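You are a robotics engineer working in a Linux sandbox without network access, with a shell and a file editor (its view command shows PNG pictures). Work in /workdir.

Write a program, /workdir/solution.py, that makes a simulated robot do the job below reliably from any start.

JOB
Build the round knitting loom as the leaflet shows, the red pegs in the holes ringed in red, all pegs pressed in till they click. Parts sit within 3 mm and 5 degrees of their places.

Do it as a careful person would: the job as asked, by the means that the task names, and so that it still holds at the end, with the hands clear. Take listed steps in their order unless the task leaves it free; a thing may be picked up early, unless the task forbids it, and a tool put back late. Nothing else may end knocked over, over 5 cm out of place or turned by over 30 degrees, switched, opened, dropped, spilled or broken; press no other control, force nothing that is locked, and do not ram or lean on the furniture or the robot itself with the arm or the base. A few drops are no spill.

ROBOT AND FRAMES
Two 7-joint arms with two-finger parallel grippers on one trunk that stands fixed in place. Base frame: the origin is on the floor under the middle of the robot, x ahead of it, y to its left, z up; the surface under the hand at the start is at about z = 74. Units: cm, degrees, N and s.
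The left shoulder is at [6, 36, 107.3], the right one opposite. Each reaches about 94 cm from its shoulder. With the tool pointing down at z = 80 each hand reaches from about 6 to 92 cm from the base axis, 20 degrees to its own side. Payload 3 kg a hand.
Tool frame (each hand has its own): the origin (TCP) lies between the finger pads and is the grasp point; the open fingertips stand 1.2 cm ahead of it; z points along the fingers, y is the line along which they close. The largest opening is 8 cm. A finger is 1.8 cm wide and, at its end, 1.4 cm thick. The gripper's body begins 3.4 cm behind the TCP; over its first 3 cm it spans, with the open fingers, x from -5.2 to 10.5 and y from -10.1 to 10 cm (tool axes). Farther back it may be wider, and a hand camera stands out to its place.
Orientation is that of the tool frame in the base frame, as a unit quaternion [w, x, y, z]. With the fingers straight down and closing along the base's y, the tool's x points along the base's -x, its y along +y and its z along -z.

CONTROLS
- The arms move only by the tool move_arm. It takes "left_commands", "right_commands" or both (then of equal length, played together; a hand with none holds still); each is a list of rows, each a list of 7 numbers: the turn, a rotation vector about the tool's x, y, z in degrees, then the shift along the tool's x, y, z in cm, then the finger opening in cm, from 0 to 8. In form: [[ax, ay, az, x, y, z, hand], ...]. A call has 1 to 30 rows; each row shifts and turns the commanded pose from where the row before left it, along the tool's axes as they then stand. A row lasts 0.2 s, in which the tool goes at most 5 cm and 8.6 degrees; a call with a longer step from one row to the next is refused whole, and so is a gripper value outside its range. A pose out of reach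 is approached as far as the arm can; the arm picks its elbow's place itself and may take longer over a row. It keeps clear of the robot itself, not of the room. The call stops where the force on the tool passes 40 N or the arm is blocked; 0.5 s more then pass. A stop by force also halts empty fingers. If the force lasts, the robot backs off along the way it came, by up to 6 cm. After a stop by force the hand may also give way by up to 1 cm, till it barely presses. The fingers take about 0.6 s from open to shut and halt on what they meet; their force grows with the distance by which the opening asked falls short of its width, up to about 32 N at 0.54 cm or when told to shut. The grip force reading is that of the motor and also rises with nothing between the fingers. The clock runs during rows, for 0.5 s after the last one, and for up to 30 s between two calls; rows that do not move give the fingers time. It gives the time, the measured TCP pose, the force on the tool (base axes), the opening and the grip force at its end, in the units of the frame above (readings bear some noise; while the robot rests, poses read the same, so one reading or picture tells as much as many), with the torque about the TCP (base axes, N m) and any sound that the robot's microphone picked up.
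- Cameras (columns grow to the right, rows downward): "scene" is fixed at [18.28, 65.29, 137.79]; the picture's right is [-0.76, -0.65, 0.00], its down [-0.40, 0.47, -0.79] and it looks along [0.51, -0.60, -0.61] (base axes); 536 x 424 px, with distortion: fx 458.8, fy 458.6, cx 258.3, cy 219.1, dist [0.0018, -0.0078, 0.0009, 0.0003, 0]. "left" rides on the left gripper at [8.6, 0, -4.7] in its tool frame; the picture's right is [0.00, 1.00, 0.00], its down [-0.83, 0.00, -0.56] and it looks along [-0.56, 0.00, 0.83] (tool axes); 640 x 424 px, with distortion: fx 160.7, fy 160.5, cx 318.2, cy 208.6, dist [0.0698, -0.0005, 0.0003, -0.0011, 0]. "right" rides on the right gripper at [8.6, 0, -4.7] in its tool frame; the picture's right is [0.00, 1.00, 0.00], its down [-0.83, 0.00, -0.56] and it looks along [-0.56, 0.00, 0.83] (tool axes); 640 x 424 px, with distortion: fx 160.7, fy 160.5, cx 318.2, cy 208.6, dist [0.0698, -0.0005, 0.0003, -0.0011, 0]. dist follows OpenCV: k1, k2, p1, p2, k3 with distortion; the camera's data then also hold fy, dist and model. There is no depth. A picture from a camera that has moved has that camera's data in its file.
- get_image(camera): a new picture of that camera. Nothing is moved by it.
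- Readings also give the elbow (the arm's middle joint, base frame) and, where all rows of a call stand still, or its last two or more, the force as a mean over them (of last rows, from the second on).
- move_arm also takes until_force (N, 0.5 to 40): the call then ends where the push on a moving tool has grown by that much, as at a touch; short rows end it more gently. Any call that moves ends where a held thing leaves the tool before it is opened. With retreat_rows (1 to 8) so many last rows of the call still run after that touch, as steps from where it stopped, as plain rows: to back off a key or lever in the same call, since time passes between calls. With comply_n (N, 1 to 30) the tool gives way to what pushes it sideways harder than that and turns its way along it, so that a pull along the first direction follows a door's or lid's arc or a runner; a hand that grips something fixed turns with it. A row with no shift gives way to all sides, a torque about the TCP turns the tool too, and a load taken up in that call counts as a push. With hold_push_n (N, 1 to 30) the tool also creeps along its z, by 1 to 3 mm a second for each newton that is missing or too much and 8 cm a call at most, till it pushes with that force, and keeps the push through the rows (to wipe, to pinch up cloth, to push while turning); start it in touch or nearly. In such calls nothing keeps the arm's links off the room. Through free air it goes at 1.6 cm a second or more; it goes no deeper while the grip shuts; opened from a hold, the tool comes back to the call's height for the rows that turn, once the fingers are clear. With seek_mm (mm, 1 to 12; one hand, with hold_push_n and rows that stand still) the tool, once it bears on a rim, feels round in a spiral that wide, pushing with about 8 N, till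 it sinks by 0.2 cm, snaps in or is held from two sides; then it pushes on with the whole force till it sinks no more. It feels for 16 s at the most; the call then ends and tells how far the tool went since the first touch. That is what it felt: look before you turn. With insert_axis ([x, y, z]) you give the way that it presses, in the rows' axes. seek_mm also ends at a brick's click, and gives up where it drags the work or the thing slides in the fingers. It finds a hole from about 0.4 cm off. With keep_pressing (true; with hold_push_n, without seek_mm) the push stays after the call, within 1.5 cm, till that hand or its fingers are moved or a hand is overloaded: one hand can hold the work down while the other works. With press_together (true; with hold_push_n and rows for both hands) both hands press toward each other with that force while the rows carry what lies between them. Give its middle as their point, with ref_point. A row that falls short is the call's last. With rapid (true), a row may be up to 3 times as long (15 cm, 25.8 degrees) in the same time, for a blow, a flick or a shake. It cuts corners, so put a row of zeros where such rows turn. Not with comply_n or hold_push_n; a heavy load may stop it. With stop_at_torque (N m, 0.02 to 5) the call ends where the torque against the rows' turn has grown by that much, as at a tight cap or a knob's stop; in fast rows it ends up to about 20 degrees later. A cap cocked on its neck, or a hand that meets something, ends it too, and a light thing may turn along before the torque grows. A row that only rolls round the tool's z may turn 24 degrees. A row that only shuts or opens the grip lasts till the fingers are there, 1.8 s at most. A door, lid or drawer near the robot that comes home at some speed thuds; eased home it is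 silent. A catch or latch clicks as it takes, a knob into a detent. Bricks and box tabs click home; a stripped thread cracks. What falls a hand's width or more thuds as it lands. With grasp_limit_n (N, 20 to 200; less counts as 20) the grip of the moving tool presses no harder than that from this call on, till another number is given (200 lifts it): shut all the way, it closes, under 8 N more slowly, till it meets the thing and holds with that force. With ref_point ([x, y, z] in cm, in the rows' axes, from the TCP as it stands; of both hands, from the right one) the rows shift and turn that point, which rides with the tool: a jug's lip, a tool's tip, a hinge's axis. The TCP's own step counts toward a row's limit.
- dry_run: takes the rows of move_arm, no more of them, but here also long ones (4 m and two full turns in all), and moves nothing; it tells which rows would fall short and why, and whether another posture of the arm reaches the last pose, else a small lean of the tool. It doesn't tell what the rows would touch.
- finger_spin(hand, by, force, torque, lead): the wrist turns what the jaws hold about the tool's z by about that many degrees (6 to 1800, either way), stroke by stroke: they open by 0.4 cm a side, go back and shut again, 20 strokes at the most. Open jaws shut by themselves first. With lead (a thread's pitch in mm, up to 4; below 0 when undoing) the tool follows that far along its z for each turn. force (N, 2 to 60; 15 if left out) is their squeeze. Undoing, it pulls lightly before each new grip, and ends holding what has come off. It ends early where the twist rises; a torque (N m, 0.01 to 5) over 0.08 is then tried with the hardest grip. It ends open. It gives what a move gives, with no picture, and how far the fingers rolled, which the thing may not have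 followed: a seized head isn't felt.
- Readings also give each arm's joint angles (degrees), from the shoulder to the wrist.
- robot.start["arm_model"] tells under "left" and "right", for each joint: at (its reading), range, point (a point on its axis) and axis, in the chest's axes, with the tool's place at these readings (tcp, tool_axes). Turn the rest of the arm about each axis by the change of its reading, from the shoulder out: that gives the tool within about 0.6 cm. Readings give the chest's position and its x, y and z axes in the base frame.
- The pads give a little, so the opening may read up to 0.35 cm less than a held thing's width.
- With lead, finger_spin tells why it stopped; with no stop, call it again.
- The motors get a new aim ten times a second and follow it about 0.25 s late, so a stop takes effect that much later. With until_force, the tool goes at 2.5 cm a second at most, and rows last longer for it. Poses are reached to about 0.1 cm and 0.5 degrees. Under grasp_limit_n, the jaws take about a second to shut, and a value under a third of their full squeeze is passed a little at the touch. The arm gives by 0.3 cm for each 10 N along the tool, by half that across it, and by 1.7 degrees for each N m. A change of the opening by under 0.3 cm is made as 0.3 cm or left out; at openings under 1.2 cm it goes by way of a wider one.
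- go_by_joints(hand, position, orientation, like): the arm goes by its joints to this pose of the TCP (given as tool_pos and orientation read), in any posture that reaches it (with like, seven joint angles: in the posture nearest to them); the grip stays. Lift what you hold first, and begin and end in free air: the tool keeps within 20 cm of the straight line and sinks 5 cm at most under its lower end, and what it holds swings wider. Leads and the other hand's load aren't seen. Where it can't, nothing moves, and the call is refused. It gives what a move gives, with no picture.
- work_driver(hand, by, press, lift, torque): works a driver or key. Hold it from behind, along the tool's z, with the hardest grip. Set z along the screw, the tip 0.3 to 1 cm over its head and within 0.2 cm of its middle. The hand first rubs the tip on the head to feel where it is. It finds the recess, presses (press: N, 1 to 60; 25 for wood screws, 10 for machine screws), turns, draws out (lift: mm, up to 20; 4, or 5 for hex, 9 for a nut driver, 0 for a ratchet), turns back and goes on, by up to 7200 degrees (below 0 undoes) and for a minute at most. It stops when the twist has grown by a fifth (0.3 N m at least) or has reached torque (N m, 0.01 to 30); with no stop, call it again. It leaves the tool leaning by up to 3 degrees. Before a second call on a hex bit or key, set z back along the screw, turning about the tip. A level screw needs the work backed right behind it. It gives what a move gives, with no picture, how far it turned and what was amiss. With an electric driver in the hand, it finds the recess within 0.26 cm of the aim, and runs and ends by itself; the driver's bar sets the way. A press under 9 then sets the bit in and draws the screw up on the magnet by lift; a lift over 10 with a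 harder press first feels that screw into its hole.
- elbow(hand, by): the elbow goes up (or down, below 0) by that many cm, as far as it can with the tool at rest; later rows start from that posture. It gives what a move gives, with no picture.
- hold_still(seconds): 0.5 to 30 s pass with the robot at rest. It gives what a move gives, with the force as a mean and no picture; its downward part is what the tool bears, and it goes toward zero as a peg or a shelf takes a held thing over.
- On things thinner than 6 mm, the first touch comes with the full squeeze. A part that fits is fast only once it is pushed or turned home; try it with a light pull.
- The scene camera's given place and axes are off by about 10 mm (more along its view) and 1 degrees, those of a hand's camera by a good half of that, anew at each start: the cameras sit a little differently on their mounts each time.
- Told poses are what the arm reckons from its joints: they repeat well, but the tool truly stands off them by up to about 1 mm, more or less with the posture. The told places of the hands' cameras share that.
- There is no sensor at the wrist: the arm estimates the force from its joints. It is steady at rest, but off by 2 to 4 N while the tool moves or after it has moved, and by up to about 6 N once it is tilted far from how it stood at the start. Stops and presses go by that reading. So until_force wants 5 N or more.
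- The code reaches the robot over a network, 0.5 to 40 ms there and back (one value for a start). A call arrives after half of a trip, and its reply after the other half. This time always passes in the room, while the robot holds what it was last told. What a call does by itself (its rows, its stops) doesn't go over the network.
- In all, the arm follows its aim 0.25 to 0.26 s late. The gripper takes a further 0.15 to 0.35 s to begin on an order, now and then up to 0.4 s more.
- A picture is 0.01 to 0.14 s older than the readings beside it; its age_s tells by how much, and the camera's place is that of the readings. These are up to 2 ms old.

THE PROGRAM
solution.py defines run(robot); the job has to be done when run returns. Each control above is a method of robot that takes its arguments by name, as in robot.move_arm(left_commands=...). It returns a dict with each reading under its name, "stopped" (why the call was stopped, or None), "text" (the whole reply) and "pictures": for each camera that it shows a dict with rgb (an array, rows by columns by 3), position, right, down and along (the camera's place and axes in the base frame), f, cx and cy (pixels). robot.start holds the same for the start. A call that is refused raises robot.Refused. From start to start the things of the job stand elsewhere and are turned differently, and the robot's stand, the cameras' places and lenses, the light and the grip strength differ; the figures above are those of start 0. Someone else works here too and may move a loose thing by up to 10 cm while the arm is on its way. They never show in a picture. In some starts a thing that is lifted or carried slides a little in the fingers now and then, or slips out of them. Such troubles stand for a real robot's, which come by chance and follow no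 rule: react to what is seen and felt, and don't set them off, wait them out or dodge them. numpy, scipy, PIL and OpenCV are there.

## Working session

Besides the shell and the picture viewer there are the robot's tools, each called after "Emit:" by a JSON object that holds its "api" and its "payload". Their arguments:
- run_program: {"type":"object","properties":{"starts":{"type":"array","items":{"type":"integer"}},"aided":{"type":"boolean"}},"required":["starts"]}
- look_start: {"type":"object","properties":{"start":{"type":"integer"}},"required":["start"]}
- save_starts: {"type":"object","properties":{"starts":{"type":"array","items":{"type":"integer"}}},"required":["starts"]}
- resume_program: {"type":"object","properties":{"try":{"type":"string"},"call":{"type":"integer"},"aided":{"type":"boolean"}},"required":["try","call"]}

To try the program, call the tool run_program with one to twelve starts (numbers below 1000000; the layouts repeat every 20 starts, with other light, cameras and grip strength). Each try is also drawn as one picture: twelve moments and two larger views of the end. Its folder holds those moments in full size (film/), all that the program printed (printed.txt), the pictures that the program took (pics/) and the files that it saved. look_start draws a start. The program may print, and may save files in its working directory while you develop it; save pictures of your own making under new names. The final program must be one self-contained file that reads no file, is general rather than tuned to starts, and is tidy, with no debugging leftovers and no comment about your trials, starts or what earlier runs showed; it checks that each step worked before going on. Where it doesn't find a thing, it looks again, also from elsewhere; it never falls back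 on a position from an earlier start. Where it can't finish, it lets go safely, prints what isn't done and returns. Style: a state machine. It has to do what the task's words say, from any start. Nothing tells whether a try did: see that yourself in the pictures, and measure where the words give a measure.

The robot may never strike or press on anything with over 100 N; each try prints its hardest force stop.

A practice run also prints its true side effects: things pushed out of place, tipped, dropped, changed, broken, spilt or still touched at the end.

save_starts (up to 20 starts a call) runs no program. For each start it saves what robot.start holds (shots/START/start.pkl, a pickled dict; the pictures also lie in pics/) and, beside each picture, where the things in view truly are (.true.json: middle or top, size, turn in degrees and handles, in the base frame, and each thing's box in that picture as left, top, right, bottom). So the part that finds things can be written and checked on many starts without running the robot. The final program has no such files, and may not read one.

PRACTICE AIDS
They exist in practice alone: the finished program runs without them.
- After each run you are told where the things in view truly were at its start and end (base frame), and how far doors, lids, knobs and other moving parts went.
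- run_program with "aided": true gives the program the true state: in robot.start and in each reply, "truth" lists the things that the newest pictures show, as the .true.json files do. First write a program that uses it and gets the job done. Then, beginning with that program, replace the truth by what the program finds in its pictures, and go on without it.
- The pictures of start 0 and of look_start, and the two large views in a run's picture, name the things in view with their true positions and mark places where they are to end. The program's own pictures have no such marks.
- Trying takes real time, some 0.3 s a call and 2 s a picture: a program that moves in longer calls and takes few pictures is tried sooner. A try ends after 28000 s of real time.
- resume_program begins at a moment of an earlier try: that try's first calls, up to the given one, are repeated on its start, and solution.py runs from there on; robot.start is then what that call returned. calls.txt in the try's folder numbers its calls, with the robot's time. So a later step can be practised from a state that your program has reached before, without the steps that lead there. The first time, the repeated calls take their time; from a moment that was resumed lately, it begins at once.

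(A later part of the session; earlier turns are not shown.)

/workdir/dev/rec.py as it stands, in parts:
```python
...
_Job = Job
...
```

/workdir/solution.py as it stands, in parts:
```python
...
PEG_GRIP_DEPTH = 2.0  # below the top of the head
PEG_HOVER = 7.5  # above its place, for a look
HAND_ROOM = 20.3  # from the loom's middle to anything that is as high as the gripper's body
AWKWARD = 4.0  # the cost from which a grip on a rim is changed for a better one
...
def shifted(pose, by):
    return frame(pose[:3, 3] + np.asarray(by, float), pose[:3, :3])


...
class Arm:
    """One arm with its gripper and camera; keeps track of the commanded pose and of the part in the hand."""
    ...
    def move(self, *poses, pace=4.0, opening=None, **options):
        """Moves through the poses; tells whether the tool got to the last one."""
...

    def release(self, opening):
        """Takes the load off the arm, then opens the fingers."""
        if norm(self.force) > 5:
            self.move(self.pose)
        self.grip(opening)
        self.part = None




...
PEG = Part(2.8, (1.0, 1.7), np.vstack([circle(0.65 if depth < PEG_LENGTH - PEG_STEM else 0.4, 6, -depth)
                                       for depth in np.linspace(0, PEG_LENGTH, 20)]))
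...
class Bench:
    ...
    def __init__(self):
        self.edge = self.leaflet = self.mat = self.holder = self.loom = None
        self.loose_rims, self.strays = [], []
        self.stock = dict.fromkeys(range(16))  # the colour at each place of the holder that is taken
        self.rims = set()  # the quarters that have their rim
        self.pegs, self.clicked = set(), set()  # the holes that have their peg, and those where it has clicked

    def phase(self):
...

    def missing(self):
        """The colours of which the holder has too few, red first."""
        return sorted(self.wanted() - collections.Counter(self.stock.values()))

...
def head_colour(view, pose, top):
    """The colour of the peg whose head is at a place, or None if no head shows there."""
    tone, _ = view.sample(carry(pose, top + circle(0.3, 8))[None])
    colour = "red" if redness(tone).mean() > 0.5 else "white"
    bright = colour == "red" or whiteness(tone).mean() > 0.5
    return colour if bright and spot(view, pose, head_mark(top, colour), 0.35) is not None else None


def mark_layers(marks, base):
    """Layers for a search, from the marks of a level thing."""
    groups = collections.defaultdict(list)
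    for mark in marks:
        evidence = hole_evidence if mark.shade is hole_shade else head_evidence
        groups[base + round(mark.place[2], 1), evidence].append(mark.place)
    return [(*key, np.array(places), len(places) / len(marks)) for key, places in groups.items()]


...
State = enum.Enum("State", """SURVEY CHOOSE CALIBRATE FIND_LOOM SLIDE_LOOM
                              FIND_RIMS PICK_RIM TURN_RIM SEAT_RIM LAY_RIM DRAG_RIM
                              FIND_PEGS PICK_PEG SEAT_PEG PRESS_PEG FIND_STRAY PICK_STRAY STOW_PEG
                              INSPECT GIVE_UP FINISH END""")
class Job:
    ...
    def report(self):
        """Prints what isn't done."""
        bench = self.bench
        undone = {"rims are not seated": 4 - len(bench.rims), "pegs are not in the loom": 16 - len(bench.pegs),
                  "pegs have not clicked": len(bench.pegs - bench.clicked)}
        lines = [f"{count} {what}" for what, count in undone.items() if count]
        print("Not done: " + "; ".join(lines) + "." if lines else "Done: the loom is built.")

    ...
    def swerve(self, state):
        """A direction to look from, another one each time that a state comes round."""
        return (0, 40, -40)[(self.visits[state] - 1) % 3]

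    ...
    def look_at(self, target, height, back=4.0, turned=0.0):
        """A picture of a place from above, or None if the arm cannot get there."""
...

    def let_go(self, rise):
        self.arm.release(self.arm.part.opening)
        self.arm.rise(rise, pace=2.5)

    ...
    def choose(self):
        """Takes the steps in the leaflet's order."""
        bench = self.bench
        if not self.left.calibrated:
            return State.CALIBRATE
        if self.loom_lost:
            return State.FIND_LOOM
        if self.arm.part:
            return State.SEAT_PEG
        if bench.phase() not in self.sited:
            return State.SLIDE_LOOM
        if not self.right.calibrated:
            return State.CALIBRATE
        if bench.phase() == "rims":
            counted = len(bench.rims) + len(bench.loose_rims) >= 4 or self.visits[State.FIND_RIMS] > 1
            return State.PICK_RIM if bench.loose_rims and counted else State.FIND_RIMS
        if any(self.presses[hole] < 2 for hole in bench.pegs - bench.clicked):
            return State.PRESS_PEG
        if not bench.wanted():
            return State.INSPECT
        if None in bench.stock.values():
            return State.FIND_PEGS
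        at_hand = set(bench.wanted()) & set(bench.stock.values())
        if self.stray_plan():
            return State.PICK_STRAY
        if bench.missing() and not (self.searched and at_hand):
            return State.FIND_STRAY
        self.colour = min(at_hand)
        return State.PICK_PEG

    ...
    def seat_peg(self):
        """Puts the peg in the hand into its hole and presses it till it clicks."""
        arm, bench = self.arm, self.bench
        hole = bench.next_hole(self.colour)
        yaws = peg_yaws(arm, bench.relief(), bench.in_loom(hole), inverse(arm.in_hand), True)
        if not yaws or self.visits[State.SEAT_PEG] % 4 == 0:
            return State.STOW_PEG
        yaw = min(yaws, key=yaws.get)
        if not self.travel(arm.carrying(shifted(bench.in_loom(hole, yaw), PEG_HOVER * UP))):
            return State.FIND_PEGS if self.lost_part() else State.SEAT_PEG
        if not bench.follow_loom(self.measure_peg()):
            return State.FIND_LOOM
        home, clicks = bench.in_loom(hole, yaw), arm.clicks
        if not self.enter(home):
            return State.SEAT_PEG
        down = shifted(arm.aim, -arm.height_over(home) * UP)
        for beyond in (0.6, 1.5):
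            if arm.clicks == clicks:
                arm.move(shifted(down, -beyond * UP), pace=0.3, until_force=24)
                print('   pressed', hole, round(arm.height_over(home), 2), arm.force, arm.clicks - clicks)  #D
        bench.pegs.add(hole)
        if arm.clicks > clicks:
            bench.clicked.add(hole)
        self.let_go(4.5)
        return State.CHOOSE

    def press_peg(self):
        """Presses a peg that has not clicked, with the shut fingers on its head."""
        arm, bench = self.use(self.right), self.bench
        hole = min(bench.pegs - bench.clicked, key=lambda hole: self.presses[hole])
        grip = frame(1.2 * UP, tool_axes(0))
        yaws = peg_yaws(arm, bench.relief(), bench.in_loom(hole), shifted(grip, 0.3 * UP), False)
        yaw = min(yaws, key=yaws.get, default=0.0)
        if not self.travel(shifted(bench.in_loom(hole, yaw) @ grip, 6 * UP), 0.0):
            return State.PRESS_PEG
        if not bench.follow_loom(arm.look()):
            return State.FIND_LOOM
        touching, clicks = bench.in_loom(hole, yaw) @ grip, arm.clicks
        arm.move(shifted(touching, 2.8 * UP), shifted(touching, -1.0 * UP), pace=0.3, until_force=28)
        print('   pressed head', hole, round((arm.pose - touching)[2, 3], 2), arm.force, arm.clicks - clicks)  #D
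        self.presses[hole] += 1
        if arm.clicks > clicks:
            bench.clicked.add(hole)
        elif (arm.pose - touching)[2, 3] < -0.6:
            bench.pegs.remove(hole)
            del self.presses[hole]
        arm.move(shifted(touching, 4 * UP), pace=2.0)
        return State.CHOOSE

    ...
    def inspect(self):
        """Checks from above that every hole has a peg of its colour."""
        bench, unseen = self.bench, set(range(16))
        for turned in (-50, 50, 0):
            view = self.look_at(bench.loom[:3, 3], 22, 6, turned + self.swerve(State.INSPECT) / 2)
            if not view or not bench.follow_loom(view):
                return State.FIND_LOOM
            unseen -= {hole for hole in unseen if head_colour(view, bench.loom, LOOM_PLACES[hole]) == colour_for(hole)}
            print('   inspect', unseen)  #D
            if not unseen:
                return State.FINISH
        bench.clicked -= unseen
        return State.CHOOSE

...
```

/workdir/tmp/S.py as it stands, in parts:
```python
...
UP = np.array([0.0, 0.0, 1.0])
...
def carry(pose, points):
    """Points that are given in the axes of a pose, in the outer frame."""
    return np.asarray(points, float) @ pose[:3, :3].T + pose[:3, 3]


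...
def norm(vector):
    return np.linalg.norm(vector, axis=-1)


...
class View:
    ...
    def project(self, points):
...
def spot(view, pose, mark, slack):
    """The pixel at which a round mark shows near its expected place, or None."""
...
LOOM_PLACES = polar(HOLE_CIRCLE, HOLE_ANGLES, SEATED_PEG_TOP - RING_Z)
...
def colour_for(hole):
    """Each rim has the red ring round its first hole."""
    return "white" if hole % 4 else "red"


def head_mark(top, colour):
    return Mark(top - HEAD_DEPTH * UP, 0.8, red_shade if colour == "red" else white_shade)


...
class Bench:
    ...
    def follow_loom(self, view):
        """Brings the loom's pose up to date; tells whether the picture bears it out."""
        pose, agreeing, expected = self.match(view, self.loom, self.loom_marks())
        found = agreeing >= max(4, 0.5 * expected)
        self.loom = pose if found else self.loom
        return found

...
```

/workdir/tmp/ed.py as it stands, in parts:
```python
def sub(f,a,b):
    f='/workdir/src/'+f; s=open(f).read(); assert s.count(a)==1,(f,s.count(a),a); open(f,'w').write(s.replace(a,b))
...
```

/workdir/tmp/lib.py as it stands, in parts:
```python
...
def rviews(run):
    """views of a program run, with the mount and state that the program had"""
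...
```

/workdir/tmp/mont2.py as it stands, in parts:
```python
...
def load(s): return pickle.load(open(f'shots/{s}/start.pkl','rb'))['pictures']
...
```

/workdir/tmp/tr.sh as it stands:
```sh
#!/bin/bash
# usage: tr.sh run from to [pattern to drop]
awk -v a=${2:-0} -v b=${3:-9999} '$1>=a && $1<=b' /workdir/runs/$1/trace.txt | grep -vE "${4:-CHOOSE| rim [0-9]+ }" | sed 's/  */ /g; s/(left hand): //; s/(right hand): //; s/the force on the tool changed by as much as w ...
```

```bash
cd /workdir; cat > tmp/a4.py <<'E'
from lib import *
import builtins
S.print=lambda *a,**k:None
from multiprocessing import Pool
def one(run):
    out=[]
    try: V=rviews(run)
    except Exception as e: return out
    for i,v in V.items():
        b=v.bench
        if v.side!='right' or len(b.pegs)<16: continue
        if not b.follow_loom(v): continue
        for hole in sorted(b.pegs):
            m=head_mark(LOOM_PLACES[hole],colour_for(hole)); P=carry(b.loom,m.place)
            px=spot(v,b.loom,m,0.7)
            d=(v.project(P+0.5*UP)-v.project(P))/0.5
            if px is None: out.append((run,i,hole,norm(d),np.nan,np.nan)); continue
            e=px-v.project(P)
            out.append((run,i,hole,norm(d),e@d/(d@d),np.cross(d/norm(d),e)))
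    return out
runs=[r.split('/')[-1] for r in sorted(glob.glob('/workdir/runs/01[6-8]*')+glob.glob('/workdir/runs/02[0467]*'))]
with Pool(6) as p: R=sum(p.map(one,runs),[])
A=np.array([r[2:] for r in R],float)
print(len(A),np.isnan(A[:,2]).sum())
for lo,hi in ((0,2),(2,3),(3,4),(4,5),(5,6),(6,7),(7,9),(9,20)):
    for red in (0,1):
        k=(A[:,1]>=lo)&(A[:,1]<hi)&((A[:,0]%4==0)==red); z=A[k,2]; ok=~np.isnan(z)
        if ok.sum(): print(lo,hi,'red' if red else 'white',k.sum(),ok.sum(),np.round([z[ok].mean(),z[ok].std(),z[ok].min(),z[ok].max(),np.std(A[k,3][ok])],2))
E
cd tmp && python a4.py
```

```text
1104 87
0 2 white 19 19 [ 0.08  0.14 -0.27  0.42  0.2 ]
0 2 red 4 4 [-0.85  0.04 -0.89 -0.8   0.12]
2 3 white 85 85 [ 0.05  0.11 -0.24  0.46  0.24]
2 3 red 29 29 [-0.54  0.2  -0.93 -0.16  0.33]
3 4 white 93 93 [-0.02  0.09 -0.29  0.15  0.24]
3 4 red 30 30 [-0.19  0.13 -0.53 -0.01  0.27]
4 5 white 143 133 [-0.04  0.06 -0.25  0.07  0.19]
4 5 red 54 54 [-0.09  0.05 -0.21  0.02  0.19]
5 6 white 456 399 [-0.04  0.05 -0.15  0.14  0.22]
5 6 red 150 130 [-0.11  0.05 -0.3   0.03  0.19]
6 7 white 32 32 [-0.02  0.05 -0.11  0.15  0.17]
6 7 red 9 9 [-0.09  0.03 -0.13 -0.05  0.16]/workdir/tmp/a4.py:19: DeprecationWarning: Arrays of 2-dimensional vectors are deprecated. Use arrays of 3-dimensional vectors instead. (deprecated in NumPy 2.0)
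  out.append((run,i,hole,norm(d),e@d/(d@d),np.cross(d/norm(d),e)))
/workdir/tmp/a4.py:19: DeprecationWarning: Arrays of 2-dimensional vectors are deprecated. Use arrays of 3-dimensional vectors instead. (deprecated in NumPy 2.0)
  out.append((run,i,hole,norm(d),e@d/(d@d),np.cross(d/norm(d),e)))
/workdir/tmp/a4.py:19: DeprecationWarning: Arrays of 2-dimensional vectors are deprecated. Use arrays of 3-dimensional vectors instead. (deprecated in NumPy 2.0)
  out.append((run,i,hole,norm(d),e@d/(d@d),np.cross(d/norm(d),e)))
/workdir/tmp/a4.py:19: DeprecationWarning: Arrays of 2-dimensional vectors are deprecated. Use arrays of 3-dimensional vectors instead. (deprecated in NumPy 2.0)
  out.append((run,i,hole,norm(d),e@d/(d@d),np.cross(d/norm(d),e)))
/workdir/tmp/a4.py:19: DeprecationWarning: Arrays of 2-dimensional vectors are deprecated. Use arrays of 3-dimensional vectors instead. (deprecated in NumPy 2.0)
  out.append((run,i,hole,norm(d),e@d/(d@d),np.cross(d/norm(d),e)))
/workdir/tmp/a4.py:19: DeprecationWarning: Arrays of 2-dimensional vectors are deprecated. Use arrays of 3-dimensional vectors instead. (deprecated in NumPy 2.0)
  out.append((run,i,hole,norm(d),e@d/(d@d),np.cross(d/norm(d),e)))
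```

```bash
cd /workdir; cp -r src src_v4; grep -h "pressed head" runs/*/trace.txt | head; cat tmp/ed.py; cat > tmp/e1.py <<'E'
from ed import *
sub('f_bench','''        self.pegs, self.clicked = set(), set()  # the holes that have their peg, and those where it has clicked
''','''        self.pegs = set()  # the holes that have their peg
        self.clicked, self.proud = set(), set()  # those where it has clicked, and where it may have come up again
''')
sub('f_bench','''    def missing(self):''','''    def doubtful(self):
        """The holes whose peg is not known to be home."""
        return self.pegs - (self.clicked - self.proud)

    def missing(self):''')
sub('f_bench','''def mark_layers(marks, base):''','''def looks_home(view, loom, hole):
    """Whether a picture shows a head of the right colour over a hole, no higher than that of a seated peg."""
    mark = head_mark(LOOM_PLACES[hole], colour_for(hole))
    seated, higher = view.project(carry(loom, [mark.place, mark.place + UP]))
    rising, pixel = higher - seated, spot(view, loom, mark, 0.7)
    if pixel is None or norm(rising) < 4.0 or head_colour(view, loom, LOOM_PLACES[hole]) != colour_for(hole):
        return False
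    print('   head', hole, round(norm(rising), 1), round((pixel - seated) @ rising / (rising @ rising), 2))  #D
    return (pixel - seated) @ rising / (rising @ rising) < HOME_MARGIN


def mark_layers(marks, base):''')
sub('a_head','''HAND_ROOM =''','''HOME_MARGIN = 0.25  # how far above its place a peg's head may seem to be
HAND_ROOM =''')
sub('e_arm','''    def release(self, opening):
        """Takes the load off the arm, then opens the fingers."""
        if norm(self.force) > 5:
            self.move(self.pose)
''','''    def release(self, opening, sink=0.0):
        """Takes the load off the arm, but for what makes the hand sink as far as is asked, and opens the fingers."""
        if sink or norm(self.force) > 5:
            self.move(shifted(self.pose, -sink * UP))
''')
sub('h_job','''"pegs have not clicked": len(bench.pegs - bench.clicked)}''','''"pegs are not clicked home": len(bench.doubtful())}''')
sub('h_job','''    def let_go(self, rise):
        self.arm.release(self.arm.part.opening)''','''    def let_go(self, rise, sink=0.0):
        self.arm.release(self.arm.part.opening, sink)''')
sub('h_job','''for hole in bench.pegs - bench.clicked):''','''for hole in bench.doubtful()):''')
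sub('h_job','''        """Puts the peg in the hand into its hole and presses it till it clicks."""
''','''        """Puts the peg in the hand into its hole and presses it till it clicks.

        The hand sinks as it opens by as much as the peg has slid, so that the head does not catch on a pad.
        """
''')
sub('h_job','''        self.let_go(4.5)
''','''        slid = (arm.pose - home)[2, 3] + PEG_GRIP_DEPTH
        self.let_go(4.5, np.clip(slid, 0.0, 0.7))
''')
sub('h_job','''        """Presses a peg that has not clicked, with the shut fingers on its head."""''','''        """Presses a peg that may not be home, with the shut fingers on its head, and feels how high it stands."""''')
sub('h_job','''min(bench.pegs - bench.clicked, key''','''min(bench.doubtful(), key''')
sub('h_job','''        self.presses[hole] += 1
        if arm.clicks > clicks:
            bench.clicked.add(hole)
        elif (arm.pose - touching)[2, 3] < -0.6:
            bench.pegs.remove(hole)
            del self.presses[hole]
''','''        height = (arm.pose - touching)[2, 3]
        self.presses[hole] += 1
        if height < HOME_MARGIN:
            bench.proud.discard(hole)
        if arm.clicks > clicks:
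            bench.clicked.add(hole)
        elif height < -0.6:
            bench.pegs.remove(hole)
            bench.clicked.discard(hole)
            del self.presses[hole]
''')
sub('h_job','''        """Checks from above that every hole has a peg of its colour."""
        bench, unseen = self.bench, set(range(16))
        for turned in (-50, 50, 0):
            view = self.look_at(bench.loom[:3, 3], 22, 6, turned + self.swerve(State.INSPECT) / 2)
            if not view or not bench.follow_loom(view):
                return State.FIND_LOOM
            unseen -= {hole for hole in unseen if head_colour(view, bench.loom, LOOM_PLACES[hole]) == colour_for(hole)}
''','''        """Checks from above the colour and the height of every peg that has not been felt with the fingertips."""
        bench = self.bench
        unseen = {hole for hole in bench.pegs if not self.presses[hole]}
        for turned, back in ((0, 0), (65, 7), (-65, 7), (30, 3), (-30, 3)):
            view = self.look_at(bench.loom[:3, 3], 21, back, turned + self.swerve(State.INSPECT) / 2)
            if not view or not bench.follow_loom(view):
                return State.FIND_LOOM
            unseen -= {hole for hole in unseen if looks_home(view, bench.loom, hole)}
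''')
sub('h_job','''        bench.clicked -= unseen
''','''        bench.proud |= unseen
''')
E
cd tmp && python e1.py && cd .. && cat > dev/hook4.py <<'E'

# ---- test hook: every peg is gripped shallow, as if it had slid
_take4 = _Job.take
_rng4 = np.random.default_rng(1)
def take4(self, part, pose, way_in):
    return _take4(self, part, shifted(pose, _rng4.uniform(0.45, 0.68) * UP) if part is PEG else pose, way_in)
_Job.take = take4
if not SINK:
    _release4 = Arm.release
    Arm.release = lambda arm, opening, sink=0.0: _release4(arm, opening)
E
(cat src/*.py dev/rec.py; echo "SINK = False"; cat dev/hook4.py) > solution.py; python -m py_compile solution.py; awk 'length>120 && !/#D/' src/*.py
```

```text
 176    pressed head 0.16 [-3.4 -4.7 15.1] 'snap'
 244    pressed head -1.01 [-0.1 -2.7  0.2] ''
 248    pressed head -0.97 [ 0.7 -2.4  0.7] ''
 121    pressed head 0.02 [-2.3 -2.2 16.7] 'snap'
 167    pressed head 0.05 [-4.2 -2.9 17.5] 'snap'
 185    pressed head 0.03 [-3.3 -4.  17.2] 'snap'
 217    pressed head 0.03 [-6.7 -5.  19.4] 'snap'
def sub(f,a,b):
    f='/workdir/src/'+f; s=open(f).read(); assert s.count(a)==1,(f,s.count(a),a); open(f,'w').write(s.replace(a,b))
def between(f,a,b,new):
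    f='/workdir/src/'+f; s=open(f).read(); i=s.index(a); j=s.index(b,i) if b else len(s); open(f,'w').write(s[:i]+new+s[j:])Traceback (most recent call last):
  File "/workdir/tmp/e1.py", line 2, in <module>
    sub('f_bench','''        self.pegs, self.clicked = set(), set()  # the holes that have their peg, and those where it has clicked
    ~~~^^^^^^^^^^^^^^^^^^^^^^^^^^^^^^^^^^^^^^^^^^^^^^^^^^^^^^^^^^^^^^^^^^^^^^^^^^^^^^^^^^^^^^^^^^^^^^^^^^^^^^^^^^^^^^^^^^^^^^^^^^^^^
    ''','''        self.pegs = set()  # the holes that have their peg
    ^^^^^^^^^^^^^^^^^^^^^^^^^^^^^^^^^^^^^^^^^^^^^^^^^^^^^^^^^^^^^^^^^
            self.clicked, self.proud = set(), set()  # those where it has clicked, and where it may have come up again
            ^^^^^^^^^^^^^^^^^^^^^^^^^^^^^^^^^^^^^^^^^^^^^^^^^^^^^^^^^^^^^^^^^^^^^^^^^^^^^^^^^^^^^^^^^^^^^^^^^^^^^^^^^^
    ''')
    ^^^^
  File "/workdir/tmp/ed.py", line 2, in sub
    f='/workdir/src/'+f; s=open(f).read(); assert s.count(a)==1,(f,s.count(a),a); open(f,'w').write(s.replace(a,b))
                           ~~~~^^^
FileNotFoundError: [Errno 2] No such file or directory: '/workdir/src/f_bench'
cat: 'src/*.py': No such file or directory
cat: dev/rec.py: No such file or directory
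cat: dev/hook4.py: No such file or directory
awk: fatal: cannot open file `src/*.py' for reading: No such file or directory
```

```bash
cd /workdir; rm -f tmp/solution.py; sed -i -E "s/^sub\('([a-z_]+)',/sub('\1.py',/" tmp/e1.py; (cd tmp && python e1.py); cat > dev/hook4.py <<'E'

# ---- test hook: every peg is gripped shallow, as if it had slid
_take4 = _Job.take
_rng4 = np.random.default_rng(1)
def take4(self, part, pose, way_in):
    return _take4(self, part, shifted(pose, _rng4.uniform(0.45, 0.68) * UP) if part is PEG else pose, way_in)
_Job.take = take4
if not SINK:
    _release4 = Arm.release
    Arm.release = lambda arm, opening, sink=0.0: _release4(arm, opening)
E
(cat src/*.py dev/rec.py; echo "SINK = False"; cat dev/hook4.py) > solution.py; python -m py_compile solution.py; awk 'length>120 && !/#D/' src/*.py; diff -r src src_v4 | grep -c '^[<>]'
```

```text
66
```

Emit:
{"api": "run_program", "payload": {"starts": [201,202,203,204], "aided": true}}

```text
start 201: the program ran to its end; ended at 350 s after 208 calls; force stops 0; side effects: none; picture: runs/028_start201/film.png
truly, at the start (base frame, cm): loom base ring middle [70.8, -6.3, 75.4], turned 178.0 degrees; quarter rim middle [55.5, 29.3, 76.0], turned -84.0 degrees; quarter rim middle [62.5, 30.0, 76.0], turned -84.0 degrees; quarter rim middle [69.4, 30.7, 76.0], turned -84.0 degrees; quarter rim middle [84.9, 34.6, 75.5], turned -18.0 degrees; loom peg middle [59.0, -24.0, 77.9], turned -86.0 degrees; loom peg middle [63.8, -23.7, 77.9], turned -86.0 degrees; loom peg middle [68.6, -23.4, 77.9], turned -86.0 degrees; loom peg middle [73.3, -23.1, 77.9], turned -86.0 degrees; loom peg middle [73.7, -27.9, 77.9], turned -86.0 degrees; loom peg middle [59.3, -28.8, 77.9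], turned -86.0 degrees; loom peg middle [64.1, -28.5, 77.9], turned -86.0 degrees; loom peg middle [68.9, -28.2, 77.9], turned -86.0 degrees; loom peg middle [69.2, -33.0, 77.9], turned -86.0 degrees; loom peg middle [74.0, -32.7, 77.9], turned -86.0 degrees; loom peg middle [59.6, -33.6, 77.9], turned -86.0 degrees
truly, at the end (base frame, cm): loom base ring middle [70.5, -27.3, 79.0], turned 117.0 degrees; quarter rim middle [73.8, -33.2, 82.5], turned -156.0 degrees; quarter rim middle [77.3, -23.8, 78.8], turned -63.0 degrees; quarter rim middle [63.7, -29.9, 81.2], turned 117.0 degrees; quarter rim middle [67.2, -20.5, 77.5], turned 24.0 degrees; loom peg middle [69.3, -34.1, 84.8], turned -105.0 degrees; loom peg middle [61.7, -38.5, 77.9], turned -66.0 degrees; loom peg middle [66.3, -37.4, 77.9], turned -88.0 degrees; loom peg middle [71.0, -36.4, 78.0], turned -84.0 degrees; loom peg middle [72.1, -41.0, 77.9], turned -88.0 degrees; loom peg middle [58.1, -44.4, 77.9], turned -83.0 degrees; loom peg middle [62.7, -43.2, 77.9], turned -68.0 degrees; loom peg middle [67.5, -42.1, 77.9], turned -86.0 degrees; loom peg middle [68.5, -46.8, 77.9], turned -83.0 degrees; loom peg middle [73.2, -45.7, 77.9], turned -69.0 degrees; loom peg middle [59.2, -49.0, 77.9], turned -87.0 degrees
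 208 Not done: 15 pegs are not in the loom.

start 202: the program ran to its end; ended at 619 s after 374 calls; force stops 0; side effects: none; picture: runs/028_start202/film.png
truly, at the start (base frame, cm): loom base ring middle [61.5, -2.0, 75.4], turned -5.0 degrees; quarter rim middle [55.0, 26.5, 76.0], turned -90.0 degrees; quarter rim middle [62.0, 26.5, 76.0], turned -90.0 degrees; quarter rim middle [69.0, 26.5, 76.0], turned -90.0 degrees; quarter rim middle [81.0, 32.9, 75.9], turned -10.0 degrees; loom peg middle [58.8, -21.8, 77.9], turned -89.0 degrees; loom peg middle [63.6, -21.7, 77.9], turned -89.0 degrees; loom peg middle [68.4, -21.6, 77.9], turned -89.0 degrees; loom peg middle [73.2, -21.5, 77.9], turned -89.0 degrees; loom peg middle [73.3, -26.3, 77.9], turned -89.0 degrees; loom peg middle [58.9, -26.6, 77.9], turned -89.0 degrees; loom peg middle [63.7, -26.5, 77.9], turned -89.0 degrees; loom peg middle [68.5, -26.4, 77.9], turned -89.0 degrees; loom peg middle [68.6, -31.2, 77.9], turned -89.0 degrees; loom peg middle [73.4, -31.1, 77.9], turned -89.0 degrees; loom peg middle [59.0, -31.4, 77.9], turned -89.0 degrees
truly, at the end (base frame, cm): loom base ring middle [59.4, 1.9, 75.4], turned -3.0 degrees; quarter rim middle [66.9, 1.4, 76.5], turned -94.0 degrees; quarter rim middle [59.9, 9.4, 76.5], turned -4.0 degrees; quarter rim middle [59.0, -5.7, 76.5], turned 176.0 degrees; quarter rim middle [51.9, 2.3, 76.5], turned 86.0 degrees; loom peg middle [66.2, -3.3, 78.2], turned -78.0 degrees; loom peg middle [55.1, 9.2, 78.2], turned -37.0 degrees; loom peg middle [52.1, -2.4, 78.1], turned -120.0 degrees; loom peg middle [63.7, -5.5, 78.2], turned 152.0 degrees; loom peg middle [54.3, -4.9, 78.2], turned -64.0 degrees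; loom peg middle [66.8, 6.2, 78.2], turned -76.0 degrees; loom peg middle [58.3, 10.3, 78.2], turned -106.0 degrees; loom peg middle [51.0, 0.7, 78.2], turned -18.0 degrees; loom peg middle [52.6, 7.0, 78.2], turned -48.0 degrees; loom peg middle [60.6, -6.6, 78.1], turned -129.0 degrees; loom peg middle [67.8, 3.0, 78.2], turned -56.0 degrees
 374 Done: the loom is built.

start 203: the program ran to its end; ended at 576 s after 355 calls; force stops 0; side effects: none; picture: runs/028_start203/film.png
truly, at the start (base frame, cm): loom base ring middle [77.9, 2.4, 75.4], turned -12.0 degrees; quarter rim middle [65.7, 33.4, 76.0], turned -96.0 degrees; quarter rim middle [72.7, 32.7, 76.0], turned -96.0 degrees; quarter rim middle [79.7, 32.0, 76.0], turned -96.0 degrees; quarter rim middle [87.8, 33.7, 76.0], turned -90.0 degrees; loom peg middle [70.3, -15.8, 77.9], turned -89.0 degrees; loom peg middle [75.1, -15.7, 77.9], turned -89.0 degrees; loom peg middle [79.9, -15.6, 77.9], turned -89.0 degrees; loom peg middle [84.7, -15.5, 77.9], turned -89.0 degrees; loom peg middle [84.8, -20.3, 77.9], turned -89.0 degrees; loom peg middle [70.4, -20.6, 77.9], turned -89.0 degrees; loom peg middle [75.2, -20.5, 77.9], turned -89.0 degrees; loom peg middle [80.0, -20.4, 77.9], turned -89.0 degrees; loom peg middle [80.1, -25.2, 77.9], turned -89.0 degrees; loom peg middle [84.9, -25.1, 77.9], turned -89.0 degrees; loom peg middle [70.5, -25.4, 77.9], turned -89.0 degrees
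truly, at the end (base frame, cm): loom base ring middle [62.9, 1.5, 75.4], turned -10.0 degrees; quarter rim middle [70.3, 0.2, 76.5], turned -100.0 degrees; quarter rim middle [64.2, 8.9, 76.5], turned -10.0 degrees; quarter rim middle [61.6, -6.0, 76.5], turned 170.0 degrees; quarter rim middle [55.4, 2.8, 76.5], turned 80.0 degrees; loom peg middle [69.0, -4.4, 78.2], turned -78.0 degrees; loom peg middle [59.4, 9.2, 78.2], turned -118.0 degrees; loom peg middle [55.1, -2.0, 78.2], turned 49.0 degrees; loom peg middle [66.3, -6.3, 78.2], turned -68.0 degrees; loom peg middle [57.0, -4.7, 78.2], turned -66.0 degrees; loom peg middle [70.6, 4.9, 78.2], turned -66.0 degrees; loom peg middle [62.7, 10.0, 78.2], turned -38.0 degrees; loom peg middle [54.4, 1.3, 78.2], turned -41.0 degrees; loom peg middle [56.7, 7.3, 78.2], turned -59.0 degrees; loom peg middle [63.1, -7.0, 78.2], turned -79.0 degrees; loom peg middle [71.4, 1.7, 78.2], turned -98.0 degrees
 355 Done: the loom is built.

start 204: the program ran to its end; ended at 531 s after 340 calls; force stops 0; side effects: none; picture: runs/028_start204/film.png
truly, at the start (base frame, cm): loom base ring middle [54.6, 13.0, 75.4], turned -9.0 degrees; quarter rim middle [52.7, 43.9, 76.0], turned 89.0 degrees; quarter rim middle [62.0, 41.5, 76.0], turned -90.0 degrees; quarter rim middle [69.0, 41.5, 76.0], turned -90.0 degrees; quarter rim middle [81.3, 49.5, 75.8], turned 35.0 degrees; loom peg middle [59.4, -9.2, 77.9], turned -82.0 degrees; loom peg middle [64.2, -8.5, 77.9], turned -82.0 degrees; loom peg middle [68.9, -7.9, 77.9], turned -82.0 degrees; loom peg middle [73.7, -7.2, 77.9], turned -82.0 degrees; loom peg middle [74.3, -12.0, 77.9], turned -82.0 degrees; loom peg middle [60.1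, -13.9, 77.9], turned -82.0 degrees; loom peg middle [64.8, -13.3, 77.9], turned -82.0 degrees; loom peg middle [69.6, -12.6, 77.9], turned -82.0 degrees; loom peg middle [70.2, -17.4, 77.9], turned -82.0 degrees; loom peg middle [75.0, -16.8, 77.9], turned -82.0 degrees; loom peg middle [60.7, -18.7, 77.9], turned -82.0 degrees
truly, at the end (base frame, cm): loom base ring middle [54.7, 10.3, 75.4], turned -10.0 degrees; quarter rim middle [62.2, 9.0, 76.5], turned -100.0 degrees; quarter rim middle [56.0, 17.7, 76.5], turned -10.0 degrees; quarter rim middle [53.5, 2.9, 76.5], turned 170.0 degrees; quarter rim middle [47.3, 11.6, 76.5], turned 80.0 degrees; loom peg middle [60.9, 4.4, 78.2], turned -74.0 degrees; loom peg middle [51.3, 18.1, 78.2], turned -33.0 degrees; loom peg middle [47.0, 6.9, 78.2], turned -111.0 degrees; loom peg middle [58.2, 2.6, 78.2], turned -70.0 degrees; loom peg middle [48.9, 4.2, 78.2], turned -56.0 degrees; loom peg middle [62.5, 13.7, 78.2], turned -51.0 degrees; loom peg middle [54.5, 18.8, 78.2], turned -31.0 degrees; loom peg middle [46.2, 10.1, 78.2], turned -34.0 degrees; loom peg middle [48.6, 16.2, 78.2], turned -44.0 degrees; loom peg middle [54.9, 1.8, 78.2], turned -152.0 degrees; loom peg middle [63.2, 10.5, 78.2], turned -66.0 degrees
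 340 Done: the loom is built.
```

```bash
cd /workdir; cat > tmp/rel.py <<'E'
import pickle,glob,re,numpy as np,sys
np.set_printoptions(precision=2,suppress=True,linewidth=200)
n=0;bad=0
for f in sorted(glob.glob('/workdir/runs/%s/rec.pkl'%sys.argv[1])):
    L=pickle.load(open(f,'rb')); ring=None
    def ring_at(i,step):
        while 0<=i<len(L):
            if L[i][0]=='get_image':
                for t in L[i][2].get('truth') or []:
                    if t['name']=='loom base ring': return np.array(t['centre'])
            i+=step
    for i,(nm,kw,r) in enumerate(L):
        if nm=='move_arm' and 'snap' in str(r.get('heard')) and r['right_finger_gap']>0.8:
            n+=1
            a,b=ring_at(i,-1),ring_at(i,1)
            if a is None or b is None: continue
            if np.linalg.norm(a-b)>0.25 or len(sys.argv)>2:
                bad+=np.linalg.norm(a-b)>0.25
                print(f.split('/')[-2],'moved',b-a,' | '.join('%s g%.2f z%.2f %s'%(k,L[k][2]['right_finger_gap'],L[k][2]['right_tool_pos'][2],np.round(L[k][2]['right_ft_force']).astype(int)) for k in range(i,i+5) if 'right_finger_gap' in L[k][2]))
print(n,'releases',bad,'moved')
E
python tmp/rel.py '028*' | cut -c1-230; tmp/tr.sh 028_start201 95 140 | head -40; grep -h -E "inspect|pressed head" runs/028*/trace.txt
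```

```text
028_start201 moved [  3.4 -29.    4.3] 114 g1.21 z79.89 [-3 -1 16] | 115 g1.21 z79.89 [1 0 3] | 116 g2.76 z79.89 [ 2 -1  3] | 117 g2.81 z84.23 [-2  1 -3] | 118 g2.81 z86.73 [0 2 2]
028_start202 moved [-0.2  0.2  0. ] 142 g1.22 z79.93 [-1 -2  9] | 143 g1.22 z79.93 [ 1 -2  0] | 144 g2.81 z79.91 [ 1 -3 -1] | 145 g2.81 z84.40 [-2  0  0] | 146 g2.81 z86.78 [-1 -1 -1]
028_start202 moved [-0.3  0.2  0. ] 156 g1.20 z79.91 [-8 -5 15] | 157 g1.20 z79.91 [-2  0  1] | 158 g2.81 z79.90 [-1 -1  0] | 159 g2.81 z84.37 [ 1 -1 -2] | 160 g2.81 z86.76 [ 0 -2  0]
028_start202 moved [0.4 1.  0. ] 227 g1.17 z79.91 [-4 -8 15] | 228 g1.17 z79.91 [-1 -4  3] | 229 g2.76 z79.91 [ 1  1 -1] | 230 g2.78 z84.39 [ 0 -1  0] | 231 g2.78 z86.62 [ 0 -1 -1]
028_start202 moved [-0.5  0.9  0. ] 260 g1.22 z79.89 [-6 -5 15] | 261 g1.22 z79.90 [-2 -2  4] | 262 g2.78 z79.89 [ 2 -1  2] | 263 g2.81 z84.28 [-2  0 -1] | 264 g2.81 z86.79 [-1  0  0]
028_start202 moved [-1.2 -0.5  0. ] 292 g1.22 z79.92 [-3 -5 17] | 293 g1.22 z79.92 [ 1 -1  1] | 294 g2.78 z79.92 [-2 -1  0] | 295 g2.81 z84.41 [ 0 -1  0] | 296 g2.81 z86.75 [-1 -1 -1]
028_start203 moved [-0.2  0.3  0. ] 131 g1.21 z79.95 [-2 -4 14] | 132 g1.21 z79.95 [ 1 -1  2] | 133 g2.81 z79.96 [ 1 -1  0] | 134 g2.81 z84.44 [-1  1 -1] | 135 g2.81 z86.72 [1 0 1]
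028_start203 moved [-1.2 -0.4  0. ] 285 g1.21 z79.94 [-5 -4 17] | 286 g1.21 z79.94 [1 0 1] | 287 g2.77 z79.94 [-1  2  0] | 288 g2.81 z84.47 [1 0 1] | 289 g2.81 z86.80 [ 2 -1  0]
028_start204 moved [ 1.4 -0.8  0. ] 180 g1.20 z79.93 [-7 -6 16] | 181 g1.20 z79.93 [-2 -2  3] | 182 g2.80 z79.93 [ 0 -3  3] | 183 g2.80 z84.32 [-1 -2 -3] | 184 g2.80 z86.73 [-2  1  1]
028_start204 moved [-0.3  0.   0. ] 212 g1.20 z79.93 [-3 -7 17] | 213 g1.20 z79.93 [-1 -3  6] | 214 g2.80 z79.86 [-2 -2  2] | 215 g2.80 z84.31 [-2  0  1] | 216 g2.80 z86.72 [-2  0  2]
028_start204 moved [-1.3 -0.3  0. ] 268 g1.20 z79.93 [-6 -3 18] | 269 g1.20 z79.93 [-2  0  4] | 270 g2.76 z79.93 [-4  1  2] | 271 g2.80 z84.41 [-3  1 -1] | 272 g2.80 z86.70 [-1  0  0]
028_start204 moved [ 0.1 -0.9  0. ] 314 g1.20 z79.92 [-8 -3 16] | 315 g1.20 z79.92 [-4 -1  2] | 316 g2.76 z79.94 [-4  2  2] | 317 g2.80 z84.40 [-1  2  0] | 318 g2.80 z86.75 [-2 -2  0]
028_start204 moved [ 0.  -0.7  0. ] 332 g1.20 z79.93 [-5 -3 15] | 333 g1.20 z79.93 [-1  0  4] | 334 g2.76 z79.94 [0 3 1] | 335 g2.80 z84.46 [ 0 -1  1] | 336 g2.80 z89.88 [-1  0 -1]
49 releases 13 moved
 95 follow 12 / 14 [65.03 -1.39 75.72] -2.5
 96 rim height 0.08 [-5.2 4.6 9. ] [ 0.02 -0.02]
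 100 follow 22 / 22 [65.05 -1.44 75.67] -2.5
 100 rim seated 6 [0.01 0. 0. ] 0.04
 100 SLIDE_LOOM
 100 site pegs [65. -1.4 75.7] trouble [0. 0. 0. 0.] True
 100 FIND_PEGS
 103 slab 0.65
 103 holder 0.8
 103 pegs wwwrrwwwwrwwwwrw
 103 PICK_PEG
 103 plan peg red 3 0 30
 105 follow 13 / 14 [ 66.68 -30.83 77.03] 4.2
 108 gripped 1.22 [-2.3 1.9 3. ] [ 0.01 -0.02 -0.07]
 109 SEAT_PEG
 111 held peg 0.66 head [0.01 0.02 0.07] tip [ 0. -0.04 0.07]
 111 follow 24 / 24 [65.06 -1.65 75.72] -2.3
 113 entered 1.19 [0.7 1.3 5.5]
 114 pressed 0 0.06 [-3.4 -1. 16.5] 1
 117 PICK_PEG
 117 plan peg red 4 0 30
 119 follow 0 / 11 [ 66.68 -30.83 77.1 ] 4.2
 119 FIND_PEGS
 121 slab 0.47
 121 holder 0.85
 125 pegs www-rwww-rwwwwr-
 125 FIND_STRAY
 131 follow 0 / 0 [65.06 -1.65 75.7 ] -2.3
 131 follow 0 / 0 [65.06 -1.65 75.7 ] -2.3
 131 follow 0 / 0 [65.06 -1.65 75.7 ] -2.3
 131 cloud 593 [ 69.8 -51.6 78.9] [-0.15 0.05 0.99] [0.4, 0.36] [ 69.7 -51.56 78.14] [-0.06 0.01 1. ]
 137 follow 0 / 0 [65.06 -1.65 75.7 ] -2.3
 137 follow 0 / 0 [65.06 -1.65 75.7 ] -2.3
 137 follow 0 / 0 [65.06 -1.65 75.7 ] -2.3
 137 cloud 399 [ 69.4 -51.7 79.6] [0.14 0.03 0.99] [0.32, 0.23] [ 69.48 -51.85 78.28] [0.06 0.07 1. ]
 357    inspect {4, 9}
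 359    inspect {9}
 361    inspect {9}
 363    inspect {9}
 365    inspect {9}
 368    pressed head 9 -0.0 [-2.2 -3.4 19.7] 0
 371    inspect {4}
 373    inspect set()
 350    inspect {2, 3, 4, 5, 10, 11, 12}
 352    inspect {5}
 354    inspect set()
 337    inspect {3, 5, 7}
 339    inspect set()
```

View /workdir/runs/028_start201/film.png

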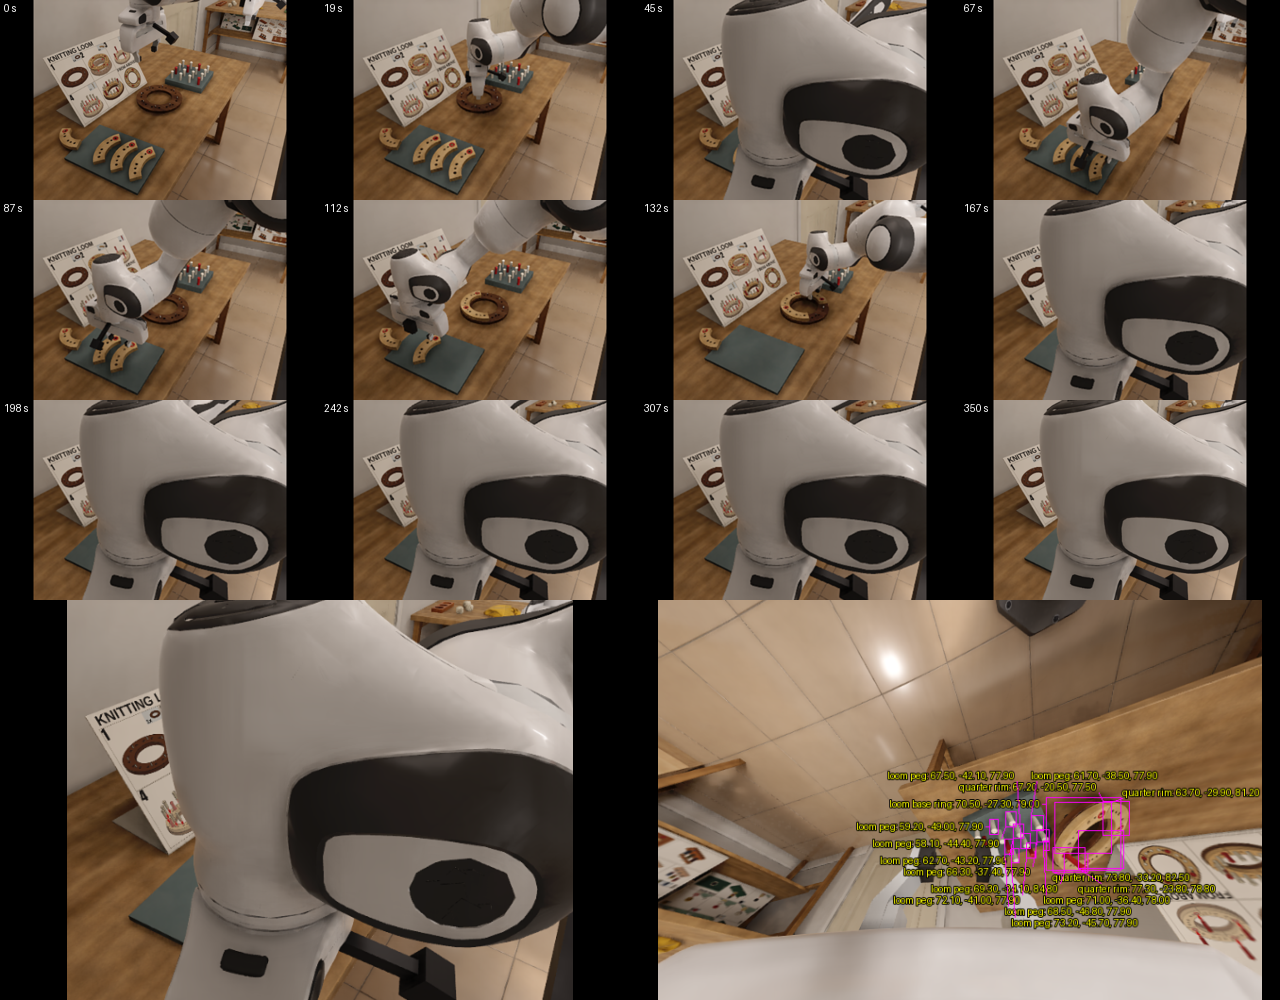

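```bash
cd /workdir; (cat src/*.py dev/rec.py; echo "SINK = True"; cat dev/hook4.py) > solution.py; python -m py_compile solution.py; grep -E "head [0-9]" runs/028_start202/trace.txt | awk '{printf "%s:%s/%s/%s  ", $1,$3,$4,$5}'
```

```text
357:0/7.0/-0.08  357:1/6.9/-0.08  357:2/6.8/-0.08  357:3/6.6/-0.1  357:5/6.5/-0.04  357:6/6.4/-0.0  357:7/6.3/-0.07  357:8/6.1/-0.0  357:9/5.9/0.33  357:10/5.7/0.05  357:11/5.8/-0.09  357:12/6.1/-0.11  357:13/6.5/-0.09  357:14/6.9/-0.05  357:15/7.0/0.02  359:4/6.8/-0.02  359:9/6.6/0.37  363:9/6.1/0.33  365:9/4.9/0.27  368:head/9/-0.0  371:0/6.9/-0.08  371:1/6.9/-0.08  371:2/6.9/-0.06  371:3/6.8/-0.12  371:5/6.6/-0.04  371:6/6.5/-0.05  371:7/6.5/-0.01  371:8/6.3/-0.01  371:10/5.8/0.09  371:11/5.6/-0.04  371:12/5.5/-0.12  371:13/5.8/-0.1  371:14/6.3/-0.06  371:15/6.7/-0.01  373:4/6.9/-0.02  
```

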